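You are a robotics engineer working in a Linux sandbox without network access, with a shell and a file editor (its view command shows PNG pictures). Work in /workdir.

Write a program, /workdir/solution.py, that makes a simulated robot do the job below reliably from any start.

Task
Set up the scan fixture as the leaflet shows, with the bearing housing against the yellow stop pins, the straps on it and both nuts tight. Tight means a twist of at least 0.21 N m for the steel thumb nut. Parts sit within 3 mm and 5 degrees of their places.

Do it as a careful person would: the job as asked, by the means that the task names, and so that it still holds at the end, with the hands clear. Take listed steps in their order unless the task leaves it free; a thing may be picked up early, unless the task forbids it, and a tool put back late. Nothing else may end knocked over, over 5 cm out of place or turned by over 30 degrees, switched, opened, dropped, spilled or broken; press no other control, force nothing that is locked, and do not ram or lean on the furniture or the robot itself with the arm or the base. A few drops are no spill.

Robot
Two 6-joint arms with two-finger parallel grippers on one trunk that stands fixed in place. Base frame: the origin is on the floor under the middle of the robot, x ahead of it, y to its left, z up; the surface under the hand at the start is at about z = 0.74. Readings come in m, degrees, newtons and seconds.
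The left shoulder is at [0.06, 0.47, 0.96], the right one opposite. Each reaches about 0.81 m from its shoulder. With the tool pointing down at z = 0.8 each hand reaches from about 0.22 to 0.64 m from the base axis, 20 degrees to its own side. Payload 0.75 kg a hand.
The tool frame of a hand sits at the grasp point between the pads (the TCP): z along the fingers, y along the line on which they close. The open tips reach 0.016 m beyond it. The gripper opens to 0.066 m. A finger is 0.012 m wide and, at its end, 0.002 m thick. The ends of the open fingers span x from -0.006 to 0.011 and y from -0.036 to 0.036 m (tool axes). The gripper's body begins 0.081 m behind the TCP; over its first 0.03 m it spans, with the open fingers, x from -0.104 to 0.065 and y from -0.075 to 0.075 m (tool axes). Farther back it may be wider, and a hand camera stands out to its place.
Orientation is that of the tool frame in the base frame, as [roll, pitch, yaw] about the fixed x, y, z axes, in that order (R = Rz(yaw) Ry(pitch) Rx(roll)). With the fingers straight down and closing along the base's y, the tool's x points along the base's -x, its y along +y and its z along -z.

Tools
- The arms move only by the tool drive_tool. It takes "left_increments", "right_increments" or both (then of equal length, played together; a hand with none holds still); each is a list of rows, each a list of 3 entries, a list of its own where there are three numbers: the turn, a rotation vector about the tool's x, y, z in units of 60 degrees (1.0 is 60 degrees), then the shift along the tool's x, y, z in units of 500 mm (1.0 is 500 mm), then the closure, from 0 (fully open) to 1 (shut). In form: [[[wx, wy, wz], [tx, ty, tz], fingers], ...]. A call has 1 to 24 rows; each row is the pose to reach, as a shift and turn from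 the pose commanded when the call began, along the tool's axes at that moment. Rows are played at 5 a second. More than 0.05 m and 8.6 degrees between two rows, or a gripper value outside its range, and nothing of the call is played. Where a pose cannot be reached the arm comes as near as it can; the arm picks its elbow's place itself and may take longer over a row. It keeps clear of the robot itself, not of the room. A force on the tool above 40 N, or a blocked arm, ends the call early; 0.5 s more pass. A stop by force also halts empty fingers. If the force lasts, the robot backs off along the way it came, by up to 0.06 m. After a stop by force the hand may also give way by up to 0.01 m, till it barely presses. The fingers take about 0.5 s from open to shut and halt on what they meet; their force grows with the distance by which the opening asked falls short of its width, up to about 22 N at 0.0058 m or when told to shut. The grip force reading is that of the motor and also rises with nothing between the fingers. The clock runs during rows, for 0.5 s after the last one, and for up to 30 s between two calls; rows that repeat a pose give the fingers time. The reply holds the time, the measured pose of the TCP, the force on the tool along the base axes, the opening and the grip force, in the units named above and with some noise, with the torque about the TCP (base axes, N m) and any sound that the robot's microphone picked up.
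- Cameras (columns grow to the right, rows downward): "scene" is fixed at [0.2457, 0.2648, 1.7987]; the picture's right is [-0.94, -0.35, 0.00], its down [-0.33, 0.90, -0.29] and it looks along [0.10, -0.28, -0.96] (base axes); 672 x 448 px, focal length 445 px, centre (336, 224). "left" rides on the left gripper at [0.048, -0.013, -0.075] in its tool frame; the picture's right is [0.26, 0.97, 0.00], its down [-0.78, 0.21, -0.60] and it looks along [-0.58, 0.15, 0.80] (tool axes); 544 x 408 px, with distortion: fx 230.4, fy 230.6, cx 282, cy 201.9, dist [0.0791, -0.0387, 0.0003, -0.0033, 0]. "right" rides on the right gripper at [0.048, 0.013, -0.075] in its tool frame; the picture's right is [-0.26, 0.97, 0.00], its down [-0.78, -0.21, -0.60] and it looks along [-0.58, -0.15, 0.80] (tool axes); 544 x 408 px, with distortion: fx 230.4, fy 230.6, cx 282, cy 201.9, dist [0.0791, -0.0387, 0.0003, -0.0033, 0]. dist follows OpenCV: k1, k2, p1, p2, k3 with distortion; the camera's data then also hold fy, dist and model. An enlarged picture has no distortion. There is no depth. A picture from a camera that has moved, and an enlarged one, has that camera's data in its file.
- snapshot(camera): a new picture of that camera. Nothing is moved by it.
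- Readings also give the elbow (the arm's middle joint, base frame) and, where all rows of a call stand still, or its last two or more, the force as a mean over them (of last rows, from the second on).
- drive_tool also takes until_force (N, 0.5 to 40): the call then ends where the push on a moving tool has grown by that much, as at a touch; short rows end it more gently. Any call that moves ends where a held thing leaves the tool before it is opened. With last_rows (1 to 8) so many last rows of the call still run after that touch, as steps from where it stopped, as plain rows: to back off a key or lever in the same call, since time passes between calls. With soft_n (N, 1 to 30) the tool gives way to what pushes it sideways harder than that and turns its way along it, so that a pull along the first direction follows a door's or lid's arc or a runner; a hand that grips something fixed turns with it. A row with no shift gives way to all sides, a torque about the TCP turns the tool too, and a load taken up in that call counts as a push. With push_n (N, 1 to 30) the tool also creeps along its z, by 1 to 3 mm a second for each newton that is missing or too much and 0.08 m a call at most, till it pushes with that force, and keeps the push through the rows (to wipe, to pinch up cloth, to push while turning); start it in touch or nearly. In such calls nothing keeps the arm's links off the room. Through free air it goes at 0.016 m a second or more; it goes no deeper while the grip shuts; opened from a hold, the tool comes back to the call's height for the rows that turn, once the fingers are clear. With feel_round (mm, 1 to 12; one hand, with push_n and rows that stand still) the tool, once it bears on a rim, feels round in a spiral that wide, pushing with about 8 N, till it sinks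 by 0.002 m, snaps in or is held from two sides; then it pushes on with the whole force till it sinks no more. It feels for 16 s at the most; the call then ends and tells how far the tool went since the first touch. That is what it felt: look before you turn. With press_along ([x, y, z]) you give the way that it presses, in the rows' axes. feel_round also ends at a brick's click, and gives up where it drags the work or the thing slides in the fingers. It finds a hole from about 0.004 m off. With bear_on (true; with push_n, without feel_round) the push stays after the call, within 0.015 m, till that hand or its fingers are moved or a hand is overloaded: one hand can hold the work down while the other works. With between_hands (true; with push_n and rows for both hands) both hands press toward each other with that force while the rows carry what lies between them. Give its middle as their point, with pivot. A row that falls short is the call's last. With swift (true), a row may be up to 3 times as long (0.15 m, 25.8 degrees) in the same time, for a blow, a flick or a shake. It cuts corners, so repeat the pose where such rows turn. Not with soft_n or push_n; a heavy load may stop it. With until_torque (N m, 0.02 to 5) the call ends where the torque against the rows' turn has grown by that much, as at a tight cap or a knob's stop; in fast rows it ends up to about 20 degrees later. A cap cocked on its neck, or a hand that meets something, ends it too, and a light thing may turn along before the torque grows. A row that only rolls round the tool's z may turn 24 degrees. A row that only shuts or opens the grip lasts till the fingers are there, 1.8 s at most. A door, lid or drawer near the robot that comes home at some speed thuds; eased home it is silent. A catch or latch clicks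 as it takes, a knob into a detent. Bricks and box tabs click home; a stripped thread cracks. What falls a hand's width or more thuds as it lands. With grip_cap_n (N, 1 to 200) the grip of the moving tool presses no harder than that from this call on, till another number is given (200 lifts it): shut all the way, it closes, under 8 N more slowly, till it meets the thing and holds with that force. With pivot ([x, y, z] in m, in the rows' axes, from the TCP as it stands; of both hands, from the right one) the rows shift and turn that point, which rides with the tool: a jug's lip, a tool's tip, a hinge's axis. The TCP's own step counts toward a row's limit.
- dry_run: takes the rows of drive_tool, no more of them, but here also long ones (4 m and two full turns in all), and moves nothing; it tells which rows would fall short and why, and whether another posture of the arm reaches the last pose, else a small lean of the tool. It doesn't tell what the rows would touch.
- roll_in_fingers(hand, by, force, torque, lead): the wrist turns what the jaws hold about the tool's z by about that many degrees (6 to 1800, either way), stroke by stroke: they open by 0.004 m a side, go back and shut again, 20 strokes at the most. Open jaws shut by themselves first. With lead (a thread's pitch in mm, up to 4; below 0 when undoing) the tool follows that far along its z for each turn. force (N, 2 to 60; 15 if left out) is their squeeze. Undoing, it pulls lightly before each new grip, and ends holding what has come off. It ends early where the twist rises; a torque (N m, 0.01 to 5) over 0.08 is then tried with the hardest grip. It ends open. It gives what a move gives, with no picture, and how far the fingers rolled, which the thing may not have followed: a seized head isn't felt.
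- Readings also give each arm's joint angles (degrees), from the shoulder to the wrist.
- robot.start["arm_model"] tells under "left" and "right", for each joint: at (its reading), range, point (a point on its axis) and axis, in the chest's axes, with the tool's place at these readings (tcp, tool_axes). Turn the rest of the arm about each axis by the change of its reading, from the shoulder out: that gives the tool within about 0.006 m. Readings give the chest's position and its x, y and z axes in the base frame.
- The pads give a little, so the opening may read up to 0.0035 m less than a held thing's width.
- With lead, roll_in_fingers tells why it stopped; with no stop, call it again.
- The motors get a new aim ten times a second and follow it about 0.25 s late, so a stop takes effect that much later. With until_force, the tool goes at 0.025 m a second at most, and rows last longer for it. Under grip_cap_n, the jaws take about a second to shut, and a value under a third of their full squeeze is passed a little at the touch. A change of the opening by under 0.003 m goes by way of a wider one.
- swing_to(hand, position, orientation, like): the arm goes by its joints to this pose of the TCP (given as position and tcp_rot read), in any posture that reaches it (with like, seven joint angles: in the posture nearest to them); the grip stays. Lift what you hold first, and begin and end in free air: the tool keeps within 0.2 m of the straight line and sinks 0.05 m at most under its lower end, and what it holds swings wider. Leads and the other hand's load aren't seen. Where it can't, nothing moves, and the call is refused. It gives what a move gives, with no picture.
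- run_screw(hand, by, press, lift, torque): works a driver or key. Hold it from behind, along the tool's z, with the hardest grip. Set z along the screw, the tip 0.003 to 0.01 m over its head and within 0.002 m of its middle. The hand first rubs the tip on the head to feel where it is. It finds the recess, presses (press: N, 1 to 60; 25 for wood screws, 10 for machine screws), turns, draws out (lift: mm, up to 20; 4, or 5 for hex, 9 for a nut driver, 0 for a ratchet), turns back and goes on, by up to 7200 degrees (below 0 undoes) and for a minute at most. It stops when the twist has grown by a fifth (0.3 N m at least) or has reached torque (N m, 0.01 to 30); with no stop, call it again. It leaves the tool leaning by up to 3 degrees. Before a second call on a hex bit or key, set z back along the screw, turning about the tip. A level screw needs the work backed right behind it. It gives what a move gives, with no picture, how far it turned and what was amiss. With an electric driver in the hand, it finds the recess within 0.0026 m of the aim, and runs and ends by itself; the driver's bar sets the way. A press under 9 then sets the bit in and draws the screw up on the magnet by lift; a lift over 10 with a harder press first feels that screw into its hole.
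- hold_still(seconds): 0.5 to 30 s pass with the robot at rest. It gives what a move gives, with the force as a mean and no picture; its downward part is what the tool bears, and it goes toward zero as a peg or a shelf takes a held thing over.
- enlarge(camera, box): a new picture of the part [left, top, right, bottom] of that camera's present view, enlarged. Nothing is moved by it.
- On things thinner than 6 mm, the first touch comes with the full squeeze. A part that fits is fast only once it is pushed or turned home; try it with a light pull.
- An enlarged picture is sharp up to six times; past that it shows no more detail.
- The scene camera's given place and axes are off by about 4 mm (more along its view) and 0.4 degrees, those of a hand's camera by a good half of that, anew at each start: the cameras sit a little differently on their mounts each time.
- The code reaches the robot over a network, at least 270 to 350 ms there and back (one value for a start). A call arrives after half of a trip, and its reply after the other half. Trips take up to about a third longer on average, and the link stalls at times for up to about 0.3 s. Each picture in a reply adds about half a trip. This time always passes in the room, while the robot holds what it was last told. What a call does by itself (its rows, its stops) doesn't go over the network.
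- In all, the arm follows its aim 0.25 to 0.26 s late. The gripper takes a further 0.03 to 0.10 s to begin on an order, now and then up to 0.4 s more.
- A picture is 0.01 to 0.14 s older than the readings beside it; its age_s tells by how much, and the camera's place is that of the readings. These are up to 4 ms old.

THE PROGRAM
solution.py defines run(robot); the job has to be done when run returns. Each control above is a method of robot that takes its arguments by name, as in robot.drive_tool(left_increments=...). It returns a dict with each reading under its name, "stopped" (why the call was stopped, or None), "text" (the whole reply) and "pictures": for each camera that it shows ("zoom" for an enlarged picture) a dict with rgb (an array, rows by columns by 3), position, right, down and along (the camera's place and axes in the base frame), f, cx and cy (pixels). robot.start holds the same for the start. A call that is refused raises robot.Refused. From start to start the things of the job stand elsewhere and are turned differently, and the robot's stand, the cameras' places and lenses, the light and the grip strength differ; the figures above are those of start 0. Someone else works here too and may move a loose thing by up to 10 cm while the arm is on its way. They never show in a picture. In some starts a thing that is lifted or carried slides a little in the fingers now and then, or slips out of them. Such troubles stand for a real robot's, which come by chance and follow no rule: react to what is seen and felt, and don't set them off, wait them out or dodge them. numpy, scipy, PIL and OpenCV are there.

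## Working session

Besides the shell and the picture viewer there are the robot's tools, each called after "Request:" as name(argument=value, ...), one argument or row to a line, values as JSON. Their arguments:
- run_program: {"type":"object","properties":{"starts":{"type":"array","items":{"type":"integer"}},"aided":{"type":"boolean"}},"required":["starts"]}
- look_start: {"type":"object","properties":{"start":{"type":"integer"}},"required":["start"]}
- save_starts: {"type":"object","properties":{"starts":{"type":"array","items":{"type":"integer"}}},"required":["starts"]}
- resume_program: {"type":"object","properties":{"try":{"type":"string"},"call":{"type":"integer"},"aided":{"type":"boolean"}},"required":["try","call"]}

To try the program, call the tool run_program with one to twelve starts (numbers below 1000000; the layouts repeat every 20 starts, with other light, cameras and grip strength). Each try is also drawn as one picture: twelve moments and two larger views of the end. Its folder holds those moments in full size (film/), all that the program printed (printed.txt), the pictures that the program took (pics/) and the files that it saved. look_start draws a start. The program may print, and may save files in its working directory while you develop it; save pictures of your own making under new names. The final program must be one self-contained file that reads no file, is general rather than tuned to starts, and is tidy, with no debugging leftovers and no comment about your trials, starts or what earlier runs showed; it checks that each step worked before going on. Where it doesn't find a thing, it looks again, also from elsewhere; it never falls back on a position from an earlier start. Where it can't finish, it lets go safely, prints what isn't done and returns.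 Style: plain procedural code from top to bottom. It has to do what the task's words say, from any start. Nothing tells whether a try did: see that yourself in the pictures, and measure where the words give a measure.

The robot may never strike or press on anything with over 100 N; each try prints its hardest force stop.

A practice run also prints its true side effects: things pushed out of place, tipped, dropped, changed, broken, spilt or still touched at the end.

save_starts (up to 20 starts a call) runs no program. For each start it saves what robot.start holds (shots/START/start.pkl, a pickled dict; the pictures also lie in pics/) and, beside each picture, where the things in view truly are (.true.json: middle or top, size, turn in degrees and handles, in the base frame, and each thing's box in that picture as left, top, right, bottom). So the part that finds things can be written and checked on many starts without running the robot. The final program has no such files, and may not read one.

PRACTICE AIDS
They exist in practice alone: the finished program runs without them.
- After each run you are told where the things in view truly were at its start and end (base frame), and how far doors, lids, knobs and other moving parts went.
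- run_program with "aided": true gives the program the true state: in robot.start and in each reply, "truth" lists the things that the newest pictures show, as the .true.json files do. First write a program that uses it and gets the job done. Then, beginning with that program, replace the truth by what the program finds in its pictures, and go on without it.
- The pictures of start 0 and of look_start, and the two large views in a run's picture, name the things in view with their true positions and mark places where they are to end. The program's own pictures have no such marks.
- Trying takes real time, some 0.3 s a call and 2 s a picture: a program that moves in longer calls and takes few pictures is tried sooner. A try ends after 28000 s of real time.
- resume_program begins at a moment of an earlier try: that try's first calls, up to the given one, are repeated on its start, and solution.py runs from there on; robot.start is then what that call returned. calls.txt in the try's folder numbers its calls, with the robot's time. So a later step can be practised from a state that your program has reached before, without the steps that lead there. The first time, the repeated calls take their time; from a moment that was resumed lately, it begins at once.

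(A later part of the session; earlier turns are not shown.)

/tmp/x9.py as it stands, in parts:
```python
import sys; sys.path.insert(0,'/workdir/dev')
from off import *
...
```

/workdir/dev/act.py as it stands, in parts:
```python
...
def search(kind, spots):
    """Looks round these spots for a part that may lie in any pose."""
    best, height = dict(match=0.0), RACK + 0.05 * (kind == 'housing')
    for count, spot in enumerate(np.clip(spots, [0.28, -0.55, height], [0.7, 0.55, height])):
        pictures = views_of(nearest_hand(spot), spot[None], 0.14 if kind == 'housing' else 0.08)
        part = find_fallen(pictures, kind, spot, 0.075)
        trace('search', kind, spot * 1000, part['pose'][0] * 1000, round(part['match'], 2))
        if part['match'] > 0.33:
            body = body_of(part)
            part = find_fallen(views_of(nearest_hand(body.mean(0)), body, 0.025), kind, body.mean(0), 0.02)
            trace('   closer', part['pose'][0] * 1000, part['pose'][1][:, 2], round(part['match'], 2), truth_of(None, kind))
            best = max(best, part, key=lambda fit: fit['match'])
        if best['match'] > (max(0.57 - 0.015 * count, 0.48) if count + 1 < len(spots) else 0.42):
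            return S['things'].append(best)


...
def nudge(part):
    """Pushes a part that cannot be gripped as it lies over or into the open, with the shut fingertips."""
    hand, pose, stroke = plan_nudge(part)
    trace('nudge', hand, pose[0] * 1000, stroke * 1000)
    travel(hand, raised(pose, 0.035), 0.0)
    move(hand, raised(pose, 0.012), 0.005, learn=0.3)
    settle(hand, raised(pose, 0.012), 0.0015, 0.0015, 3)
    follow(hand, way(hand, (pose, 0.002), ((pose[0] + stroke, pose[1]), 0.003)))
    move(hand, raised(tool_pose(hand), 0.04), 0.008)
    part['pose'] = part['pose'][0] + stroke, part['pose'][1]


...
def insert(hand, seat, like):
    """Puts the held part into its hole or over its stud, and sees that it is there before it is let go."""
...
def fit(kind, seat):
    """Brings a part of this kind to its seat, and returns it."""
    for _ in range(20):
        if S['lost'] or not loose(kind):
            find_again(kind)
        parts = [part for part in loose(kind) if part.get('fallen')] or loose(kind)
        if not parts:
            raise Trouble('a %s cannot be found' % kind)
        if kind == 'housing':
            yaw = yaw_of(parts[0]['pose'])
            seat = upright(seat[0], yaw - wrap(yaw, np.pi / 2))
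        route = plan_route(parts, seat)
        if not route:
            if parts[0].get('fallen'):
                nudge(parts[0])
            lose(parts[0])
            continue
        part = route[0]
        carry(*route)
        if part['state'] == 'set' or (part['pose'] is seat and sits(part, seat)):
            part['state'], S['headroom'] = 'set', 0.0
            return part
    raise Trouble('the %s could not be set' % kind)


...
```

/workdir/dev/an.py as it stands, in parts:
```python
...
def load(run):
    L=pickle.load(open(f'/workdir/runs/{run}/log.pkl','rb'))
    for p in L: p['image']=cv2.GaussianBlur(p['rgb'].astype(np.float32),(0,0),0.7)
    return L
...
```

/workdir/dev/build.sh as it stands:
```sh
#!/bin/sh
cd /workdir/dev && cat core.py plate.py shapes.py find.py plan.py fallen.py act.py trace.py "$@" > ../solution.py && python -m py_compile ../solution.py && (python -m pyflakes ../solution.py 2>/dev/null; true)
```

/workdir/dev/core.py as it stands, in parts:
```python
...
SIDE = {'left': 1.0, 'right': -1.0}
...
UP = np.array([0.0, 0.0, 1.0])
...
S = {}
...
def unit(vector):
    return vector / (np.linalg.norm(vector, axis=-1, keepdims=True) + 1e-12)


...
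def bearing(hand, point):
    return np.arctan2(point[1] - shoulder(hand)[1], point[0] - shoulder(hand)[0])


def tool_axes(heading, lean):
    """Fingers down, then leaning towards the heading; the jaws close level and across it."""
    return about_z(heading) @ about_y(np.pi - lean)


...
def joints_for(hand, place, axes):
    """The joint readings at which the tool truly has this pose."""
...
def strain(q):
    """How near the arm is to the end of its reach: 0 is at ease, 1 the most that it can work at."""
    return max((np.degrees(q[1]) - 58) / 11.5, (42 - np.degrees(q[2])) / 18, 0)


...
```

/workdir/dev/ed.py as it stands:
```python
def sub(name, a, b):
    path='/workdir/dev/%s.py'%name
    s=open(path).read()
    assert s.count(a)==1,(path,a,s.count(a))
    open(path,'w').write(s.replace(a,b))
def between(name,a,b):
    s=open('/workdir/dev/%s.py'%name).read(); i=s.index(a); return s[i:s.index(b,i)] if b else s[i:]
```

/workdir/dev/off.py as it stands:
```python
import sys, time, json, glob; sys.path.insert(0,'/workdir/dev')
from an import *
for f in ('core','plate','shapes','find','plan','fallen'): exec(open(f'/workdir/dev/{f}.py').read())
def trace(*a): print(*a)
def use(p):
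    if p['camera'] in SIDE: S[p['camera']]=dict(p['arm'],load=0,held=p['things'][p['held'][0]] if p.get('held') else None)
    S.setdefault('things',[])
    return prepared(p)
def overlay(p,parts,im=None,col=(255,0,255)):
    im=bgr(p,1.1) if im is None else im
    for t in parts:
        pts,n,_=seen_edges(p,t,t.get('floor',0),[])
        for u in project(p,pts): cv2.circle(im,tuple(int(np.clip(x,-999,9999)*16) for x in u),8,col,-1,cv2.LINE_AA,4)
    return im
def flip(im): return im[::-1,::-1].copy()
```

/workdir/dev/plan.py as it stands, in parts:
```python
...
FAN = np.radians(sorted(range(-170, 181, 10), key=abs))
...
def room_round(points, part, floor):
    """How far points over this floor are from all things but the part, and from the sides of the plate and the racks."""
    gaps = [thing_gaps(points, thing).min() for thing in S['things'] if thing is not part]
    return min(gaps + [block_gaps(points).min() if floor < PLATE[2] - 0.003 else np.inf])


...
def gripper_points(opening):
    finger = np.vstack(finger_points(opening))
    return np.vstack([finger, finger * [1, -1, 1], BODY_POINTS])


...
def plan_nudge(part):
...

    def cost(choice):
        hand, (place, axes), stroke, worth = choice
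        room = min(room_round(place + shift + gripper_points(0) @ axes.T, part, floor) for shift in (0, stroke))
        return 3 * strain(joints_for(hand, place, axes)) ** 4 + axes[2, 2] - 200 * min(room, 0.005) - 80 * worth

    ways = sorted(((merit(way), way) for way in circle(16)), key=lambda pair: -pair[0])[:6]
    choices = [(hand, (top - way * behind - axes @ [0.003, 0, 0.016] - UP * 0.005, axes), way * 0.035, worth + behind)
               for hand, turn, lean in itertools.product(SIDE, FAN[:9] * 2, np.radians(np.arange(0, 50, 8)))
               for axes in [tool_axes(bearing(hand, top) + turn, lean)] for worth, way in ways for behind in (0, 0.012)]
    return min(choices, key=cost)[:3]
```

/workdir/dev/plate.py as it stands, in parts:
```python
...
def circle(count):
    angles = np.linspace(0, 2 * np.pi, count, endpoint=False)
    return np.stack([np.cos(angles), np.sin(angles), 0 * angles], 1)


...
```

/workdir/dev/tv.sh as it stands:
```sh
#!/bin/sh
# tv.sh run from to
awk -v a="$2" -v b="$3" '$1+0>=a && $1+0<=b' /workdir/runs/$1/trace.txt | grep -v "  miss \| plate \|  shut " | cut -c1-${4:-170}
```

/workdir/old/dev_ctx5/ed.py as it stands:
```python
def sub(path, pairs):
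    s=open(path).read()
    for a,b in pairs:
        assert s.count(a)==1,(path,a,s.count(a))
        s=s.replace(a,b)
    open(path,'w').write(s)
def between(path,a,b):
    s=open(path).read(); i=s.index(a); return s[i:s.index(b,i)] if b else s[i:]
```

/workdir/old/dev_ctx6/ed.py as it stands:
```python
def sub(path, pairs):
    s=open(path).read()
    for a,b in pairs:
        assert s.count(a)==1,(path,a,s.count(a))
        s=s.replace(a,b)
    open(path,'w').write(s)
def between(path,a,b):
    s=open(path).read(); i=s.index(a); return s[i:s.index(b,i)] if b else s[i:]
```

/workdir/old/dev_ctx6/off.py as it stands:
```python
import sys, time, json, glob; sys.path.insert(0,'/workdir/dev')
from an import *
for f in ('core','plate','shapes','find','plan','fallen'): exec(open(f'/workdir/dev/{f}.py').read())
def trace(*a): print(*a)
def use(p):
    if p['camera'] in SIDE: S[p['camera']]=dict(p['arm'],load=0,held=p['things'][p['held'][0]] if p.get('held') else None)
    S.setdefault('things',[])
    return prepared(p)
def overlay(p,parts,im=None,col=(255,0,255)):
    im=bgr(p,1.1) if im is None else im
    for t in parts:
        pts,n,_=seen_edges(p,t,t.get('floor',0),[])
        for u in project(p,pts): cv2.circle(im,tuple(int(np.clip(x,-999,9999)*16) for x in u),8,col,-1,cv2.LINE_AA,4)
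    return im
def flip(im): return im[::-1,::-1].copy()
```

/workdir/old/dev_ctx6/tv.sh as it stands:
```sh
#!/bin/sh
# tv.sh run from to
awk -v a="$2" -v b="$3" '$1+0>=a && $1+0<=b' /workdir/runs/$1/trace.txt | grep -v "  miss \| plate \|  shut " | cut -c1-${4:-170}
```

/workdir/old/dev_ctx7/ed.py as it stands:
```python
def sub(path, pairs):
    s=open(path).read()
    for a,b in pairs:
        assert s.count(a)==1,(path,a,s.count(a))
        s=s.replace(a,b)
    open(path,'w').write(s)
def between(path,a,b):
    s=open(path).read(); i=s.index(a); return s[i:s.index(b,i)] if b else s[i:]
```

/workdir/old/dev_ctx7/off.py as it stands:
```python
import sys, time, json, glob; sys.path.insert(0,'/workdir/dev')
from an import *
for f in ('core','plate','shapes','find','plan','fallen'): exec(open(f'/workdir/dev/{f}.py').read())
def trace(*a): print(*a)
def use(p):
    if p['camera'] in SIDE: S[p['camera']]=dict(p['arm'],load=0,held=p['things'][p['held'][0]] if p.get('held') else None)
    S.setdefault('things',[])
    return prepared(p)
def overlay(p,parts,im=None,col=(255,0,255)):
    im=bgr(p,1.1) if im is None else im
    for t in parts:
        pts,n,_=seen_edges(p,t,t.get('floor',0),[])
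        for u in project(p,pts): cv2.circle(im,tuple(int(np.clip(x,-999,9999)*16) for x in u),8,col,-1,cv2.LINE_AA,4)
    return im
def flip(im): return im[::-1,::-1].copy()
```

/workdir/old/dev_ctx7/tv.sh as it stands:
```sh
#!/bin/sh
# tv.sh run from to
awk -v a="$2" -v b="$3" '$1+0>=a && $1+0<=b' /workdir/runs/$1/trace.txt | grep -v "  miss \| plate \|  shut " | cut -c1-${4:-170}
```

```bash
cd /workdir; cat > /tmp/e.py <<'E'
import sys; sys.path.insert(0,'/workdir/dev')
from ed import *
sub('plan', between('plan','    def cost(choice):',None), '''    def cost(choice):
        hand, (place, axes), stroke, worth = choice
        room = min(room_round(end + gripper_points(0) @ axes.T, part, floor) for end in (place, place + stroke))
        effort = max(strain(joints_for(hand, end, axes)) for end in (place, place + stroke))
        return 3 * effort ** 4 + axes[2, 2] - 200 * min(room, 0.005) - 80 * worth

    choices = []
    for worth, way in sorted(((merit(way), way) for way in circle(16)), key=lambda pair: -pair[0])[:7]:
        behind = top - way * (((top - body[body[:, 2] > top[2] - 0.006]) @ way).max() + 0.002)
        for hand, turn, lean in itertools.product(SIDE, FAN[:9] * 2, np.radians(np.arange(0, 50, 8))):
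            axes = tool_axes(bearing(hand, top) + turn, lean)
            choices += [(hand, (tip - axes @ [0.003, 0, 0.016] - UP * 0.005, axes), way * 0.035, worth + bonus)
                        for tip, bonus in ((top, 0), (behind, 0.012))]
    return min(choices, key=cost)[:3]
''')
E
python /tmp/e.py; python /tmp/x9.py; cat /tmp/o1.txt
```

```text
021_start2009 post [ 704.38 -142.54  748.45] [-0.18  0.97  0.18] 
   old nudge right [ 689.56 -113.36  774.07] [-24.75 -24.75   0.  ] 
   new right [ 689.39 -108.23  774.08] [ -0. -35.   0.] tip-top [ 0.    5.17 -5.  ] strain 0.78 cpu 13
021_start2009 post [ 698.52 -168.86  748.12] [0.19 0.97 0.17] 
   old nudge right [ 696.47 -139.28  773.5 ] [-24.75 -24.75   0.  ] 
   new right [ 703.64 -156.26  773.4 ] [-13.39  32.34   0.  ] tip-top [  7.02 -16.94  -5.  ] strain 0.55 cpu 13
021_start2009 post [ 695.89 -186.73  748.58] [0.3  0.94 0.15] 
   old nudge right [ 708.84 -157.63  773.21] [-35.   0.   0.] 
   new right [ 707.32 -153.61  773.18] [-32.34 -13.39   0.  ] tip-top [ 9.66  4.   -5.  ] strain 0.65 cpu 15
021_start2000 post [ 429.7  -123.04  748.07] [ 0.45 -0.88  0.17] 
   old nudge right [ 458.82 -150.02  776.43] [-32.34 -13.39   0.  ] 
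   new right [ 457.06 -148.73  776.68] [-32.34 -13.39   0.  ] tip-top [10.89  4.51 -5.  ] strain 0.00 cpu 12
021_start2004 sleeve [436.23 125.77 750.94] [-0.27 -0.96 -0.  ] 
   old nudge left [432.55 104.04 772.28] [ -0. -35.   0.] 
   new left [410.29  84.15 772.43] [24.75 24.75  0.  ] tip-top [-18.12 -18.12  -5.  ] strain 0.00 cpu 12
021_start2011 nut [ 492.08 -236.28  753.57] [-0.31 -0.95  0.05] 
   old nudge right [ 490.92 -257.18  778.22] [ 0. 35.  0.] 
   new right [ 491.29 -256.05  778.17] [ 0. 35.  0.] tip-top [  0.   -10.13  -5.  ] strain 0.00 cpu 11
021_start2011 post [416.01  64.74 748.32] [ 0.53 -0.83  0.17] 
   old nudge left [445.33  30.71 777.07] [-32.34  13.39   0.  ] 
   new left [445.17  33.57 776.69] [-32.34  13.39   0.  ] tip-top [ 8.   -3.31 -5.  ] strain 0.21 cpu 12
```

```bash
cd /workdir; cat > /tmp/e.py <<'E'
import sys; sys.path.insert(0,'/workdir/dev')
from ed import *
sub('plan', "axes), way * 0.035, worth + bonus)", "axes), top + way * 0.025 - tip, worth + bonus)")
sub('act', "part['pose'] = part['pose'][0] + stroke, part['pose'][1]", "part['pose'] = part['pose'][0] + unit(stroke) * 0.03, part['pose'][1]")
sub('act', "for _ in range(20):\n        if S['lost']", "for _ in range(24):\n        if S['lost']")
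E
python /tmp/e.py; sleep 500; cat /tmp/o1.txt
```

```text
nut s cpu 20.0
  hits 63 63 64 66 70
  MISSED []
  false 36 28 28
nut c cpu 14.8
  hits 69 74 75 76 76 76 77 77 77 77 78 79 80 81 81 81 82 82 84 87 88 89 91
  MISSED []
  false 76 57 50 50 50 49 49 49 49 46 46 45 45 44 43 41 41 41 40 39 37 36 34 33 32 31 30 26
post c cpu 20.6
  hits 72 76 79 80 83 84 84 84 85 85 86 86 86 86 87 87 88 88 88 89 89 89 90 90 91 92
  MISSED []
  false 37 27
strap c cpu 21.9
  hits 64 65 68 70 71 72 72 73 73 76 76 76 76 77 77 77 78 78 78 78 79 79 80 81 82 83 83 84 84 84 87 87 87 88
  MISSED []
  false 
```

```bash
cd /workdir; dev/tv.sh 021_start2007 2588 2900 200 | head -40; python - <<'E'
import pickle
print([r for r in pickle.load(open('/tmp/res_new.pkl','rb')) if r[0].startswith('nut') and not r[2] and r[3]>0.48])
E
```

```text
2588.5    closer [ 666.37 -201.15  756.45] [ 0.03  0.05 -1.  ] 0.54 []
2623.0 take right nut lean 49 at [ 666.37 -201.15  756.45] moved [ 0.54 -0.38  0.01] 0.51
2643.4    in hand [ 0.45  1.57 -0.35] [0.01 0.48 0.01] 0.49
2643.4    in hand [-0.01  1.71 -1.5 ] [ 0.01  1.52 -0.  ] 0.55
2643.4    in hand [-3.04 -0.63 -7.6 ] [-0.    5.62  0.  ] 0.56
2643.4    in hand [-2.78 -0.57 -4.45] [ 0.  10.8  0. ] 0.66
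2647.3    pressed [-0.03 -0.9  -1.51] [5.0, 10.1, -5.0]
2651.6    sits [-7.71 -1.25  0.02] [-0.   -0.    1.61] 0.51
2667.1    SITS AGAIN [-9.96 -3.63 -0.89] [-0.68 -0.69  0.69] 0.43
2685.1 search nut [380.04 -63.63 761.  ] [380.03 -65.42 752.65] 0.48
2715.4    closer [379.22 -65.11 753.86] [ 0.74 -0.67  0.01] 0.55 []
2740.3 search nut [500.04 -63.63 761.  ] [519.94 -26.44 813.63] 0.34
2771.7    closer [536.73 -30.94 819.43] [-0.6   0.58 -0.55] 0.3 []
2805.0 search nut [440.04  40.29 761.  ] [437.11 -35.8  752.23] 0.33
2833.4 take right nut lean 17 at [379.22 -65.11 753.86] moved [0.92 1.11 0.  ] 0.69
2848.4    in hand [ 0.74  0.35 -1.3 ] [ 0.03 -0.21  0.  ] 0.55
2848.4    in hand [ 2.94 -0.07 -0.37] [ 0.03 -3.32 -0.  ] 0.74
2857.7    fed [0.46 1.69 0.11] [-7.4, -3.1, 6.2]
2865.4    fed [0.26 0.66 0.03] [-6.6, -2.7, 5.5]
2867.5    in hand [ 0.11  0.41 -0.57] [-0.   -0.29  0.  ] 0.8
2873.8    fed [ 1.15  0.15 -0.44] [-6.6, -3.5, 5.7]
2878.5    fed [ 2.57  0.93 -0.54] [-3.1, -0.2, 3.9]
2886.3    fed [-1.46  0.88 -0.55] [-6.1, -3.2, 5.8]
2888.1    in hand [-0.13 -0.32  0.5 ] [-0.04 -0.44 -0.  ] 0.79
2894.4    fed [ 1.26  2.31 -0.62] [-4.1, -1.5, 3.5]
2899.3    fed [ 0.11 -0.08 -0.01] [-4.7, -3.4, 7.8]
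[('nut_2002_1422_c', False, False, 0.58, 0.41, -1, [0.609, -0.343, 0.751], 13.8), ('nut_2002_1479_c', False, False, 0.76, 0.41, -1, [0.611, -0.344, 0.748], 13.2), ('nut_2007_1210_c', False, False, 0.49, 0.41, -1, [0.716, -0.204, 0.754], 14.5), ('nut_2007_1759_c', False, False, 0.5, 0.42, -1, [0.716, -0.232, 0.754], 15.1), ('nut_2007_1813_c', False, False, 0.49, 0.38, -1, [0.713, -0.203, 0.758], 14.8), ('nut_2007_1921_c', False, False, 0.49, 0.35, -1, [0.719, -0.03, 0.754], 15.7), ('nut_2007_2265_c', False, False, 0.5, 0.44, -1, [0.717, -0.231, 0.753], 13.1), ('nut_2007_2346_c', False, False, 0.5, 0.37, -1, [0.714, -0.205, 0.757], 14.0), ('nut_2007_2393_c', False, False, 0.49, 0.37, -1, [0.714, -0.204, 0.756], 13.0)]
```

```bash
cd /workdir; dev/tv.sh 021_start2007 2900 3115 200 | grep -v "in hand"; cat > /tmp/x1.py <<'E'
import sys; sys.path.insert(0,'/workdir/dev')
from off import *
L=pickle.load(open('/tmp/nut2007.pkl','rb'))
ims=[]
for t,k in ((2833,0),(2848,1),(2868,0),(2888,0)):
    p=[p for p in L if abs(p['t']-t)<1][k]; use(p); S['things']=p['things']
    ims.append(flip(overlay(p,[p['things'][i] for i in p['held']]+[t for t in p['things'] if t['kind']=='stud'])))
cv2.imwrite('/tmp/v1.png',np.vstack([np.hstack(ims[:2]),np.hstack(ims[2:])]))
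E
python /tmp/x1.py
```

```text
2905.4    fed [ 0.16  1.86 -0.29] [-7.3, -3.2, 6.2]
2912.2    fed [1.23 0.41 0.14] [-5.6, -2.2, 6.2]
2916.7    fed [ 2.82  0.28 -0.21] [-4.1, -2.2, 3.8]
2922.6    fed [ 1.    2.31 -0.87] [-5.5, -1.8, 5.0]
2932.5    fed [-0.22  2.02  0.24] [-6.0, -2.7, 5.0]
2940.3    fed [ 1.08 -1.55  0.57] [-2.2, -0.2, 4.6]
2940.3 STUCK the nut does not go in
2961.8 found nut [330.89 -14.71 739.97] 0.56
2982.2 search nut [330.68 -14.75 761.  ] [331.15 -15.63 757.03] 0.52
3007.7    closer [331.39 -15.77 757.47] [ 0.01  0.03 -1.  ] 0.64 []
3047.8 take left nut lean 50 at [331.39 -15.77 757.47] moved [-0.23 -0.66  0.03] 0.54
3070.1    pressed [ 0.59 -0.7   1.62] [-4.9, 6.7, 6.4]
3072.0    pressed [ 0.72 -0.91  1.58] [-0.2, 0.9, 4.6]
3076.3    sits [-1.32  2.11 -0.02] [-0.    0.    2.81] 0.61
3087.6 take left nut lean 18 at [378.68  72.11 753.38] moved [ 1.51 -1.82  0.03] 0.66
3108.8    fed [-0.18  0.25 -4.59] [-5.3, 7.4, 4.1]
3108.8    held off [0.74 2.9  0.17]
3113.5    sits [-0.3  -0.19  0.21] [-0.18 -0.23  0.  ] 0.72
3113.5 == checkpoint 20 (16, 'post') call 1013
```

View /tmp/v1.png

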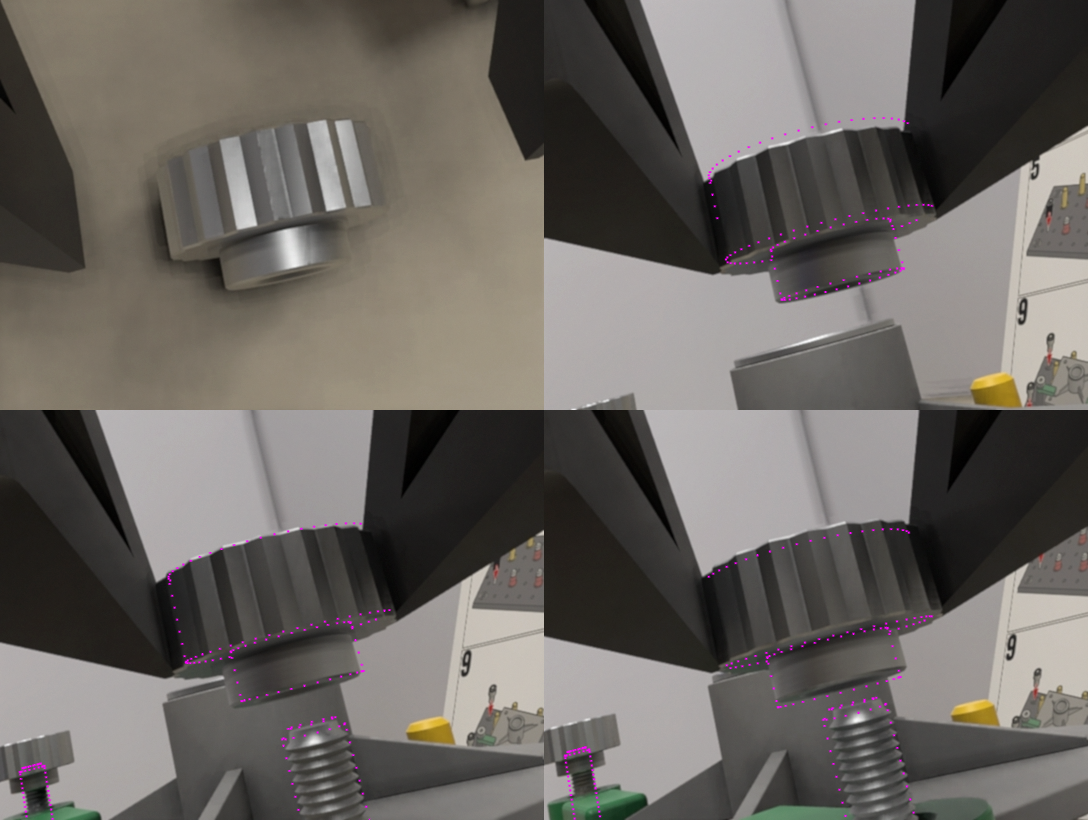

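```bash
cd /workdir; cat > /tmp/e.py <<'E'
import sys; sys.path.insert(0,'/workdir/dev')
from ed import *
sub('act', "if part['match'] > 0.33:", "if part['match'] > 0.37:")
sub('act', "(max(0.57 - 0.015 * count, 0.48) if count + 1 < len(spots) else 0.42)", "(max(0.62 - 0.02 * count, 0.53) if count + 1 < len(spots) else 0.45)")
E
python /tmp/e.py; dev/build.sh e12.py; OMP_NUM_THREADS=1 timeout 400 python dev/mock.py 0 | tail -3
```

```text
t 1315.199999999999 min q5 0.274489798476982
```

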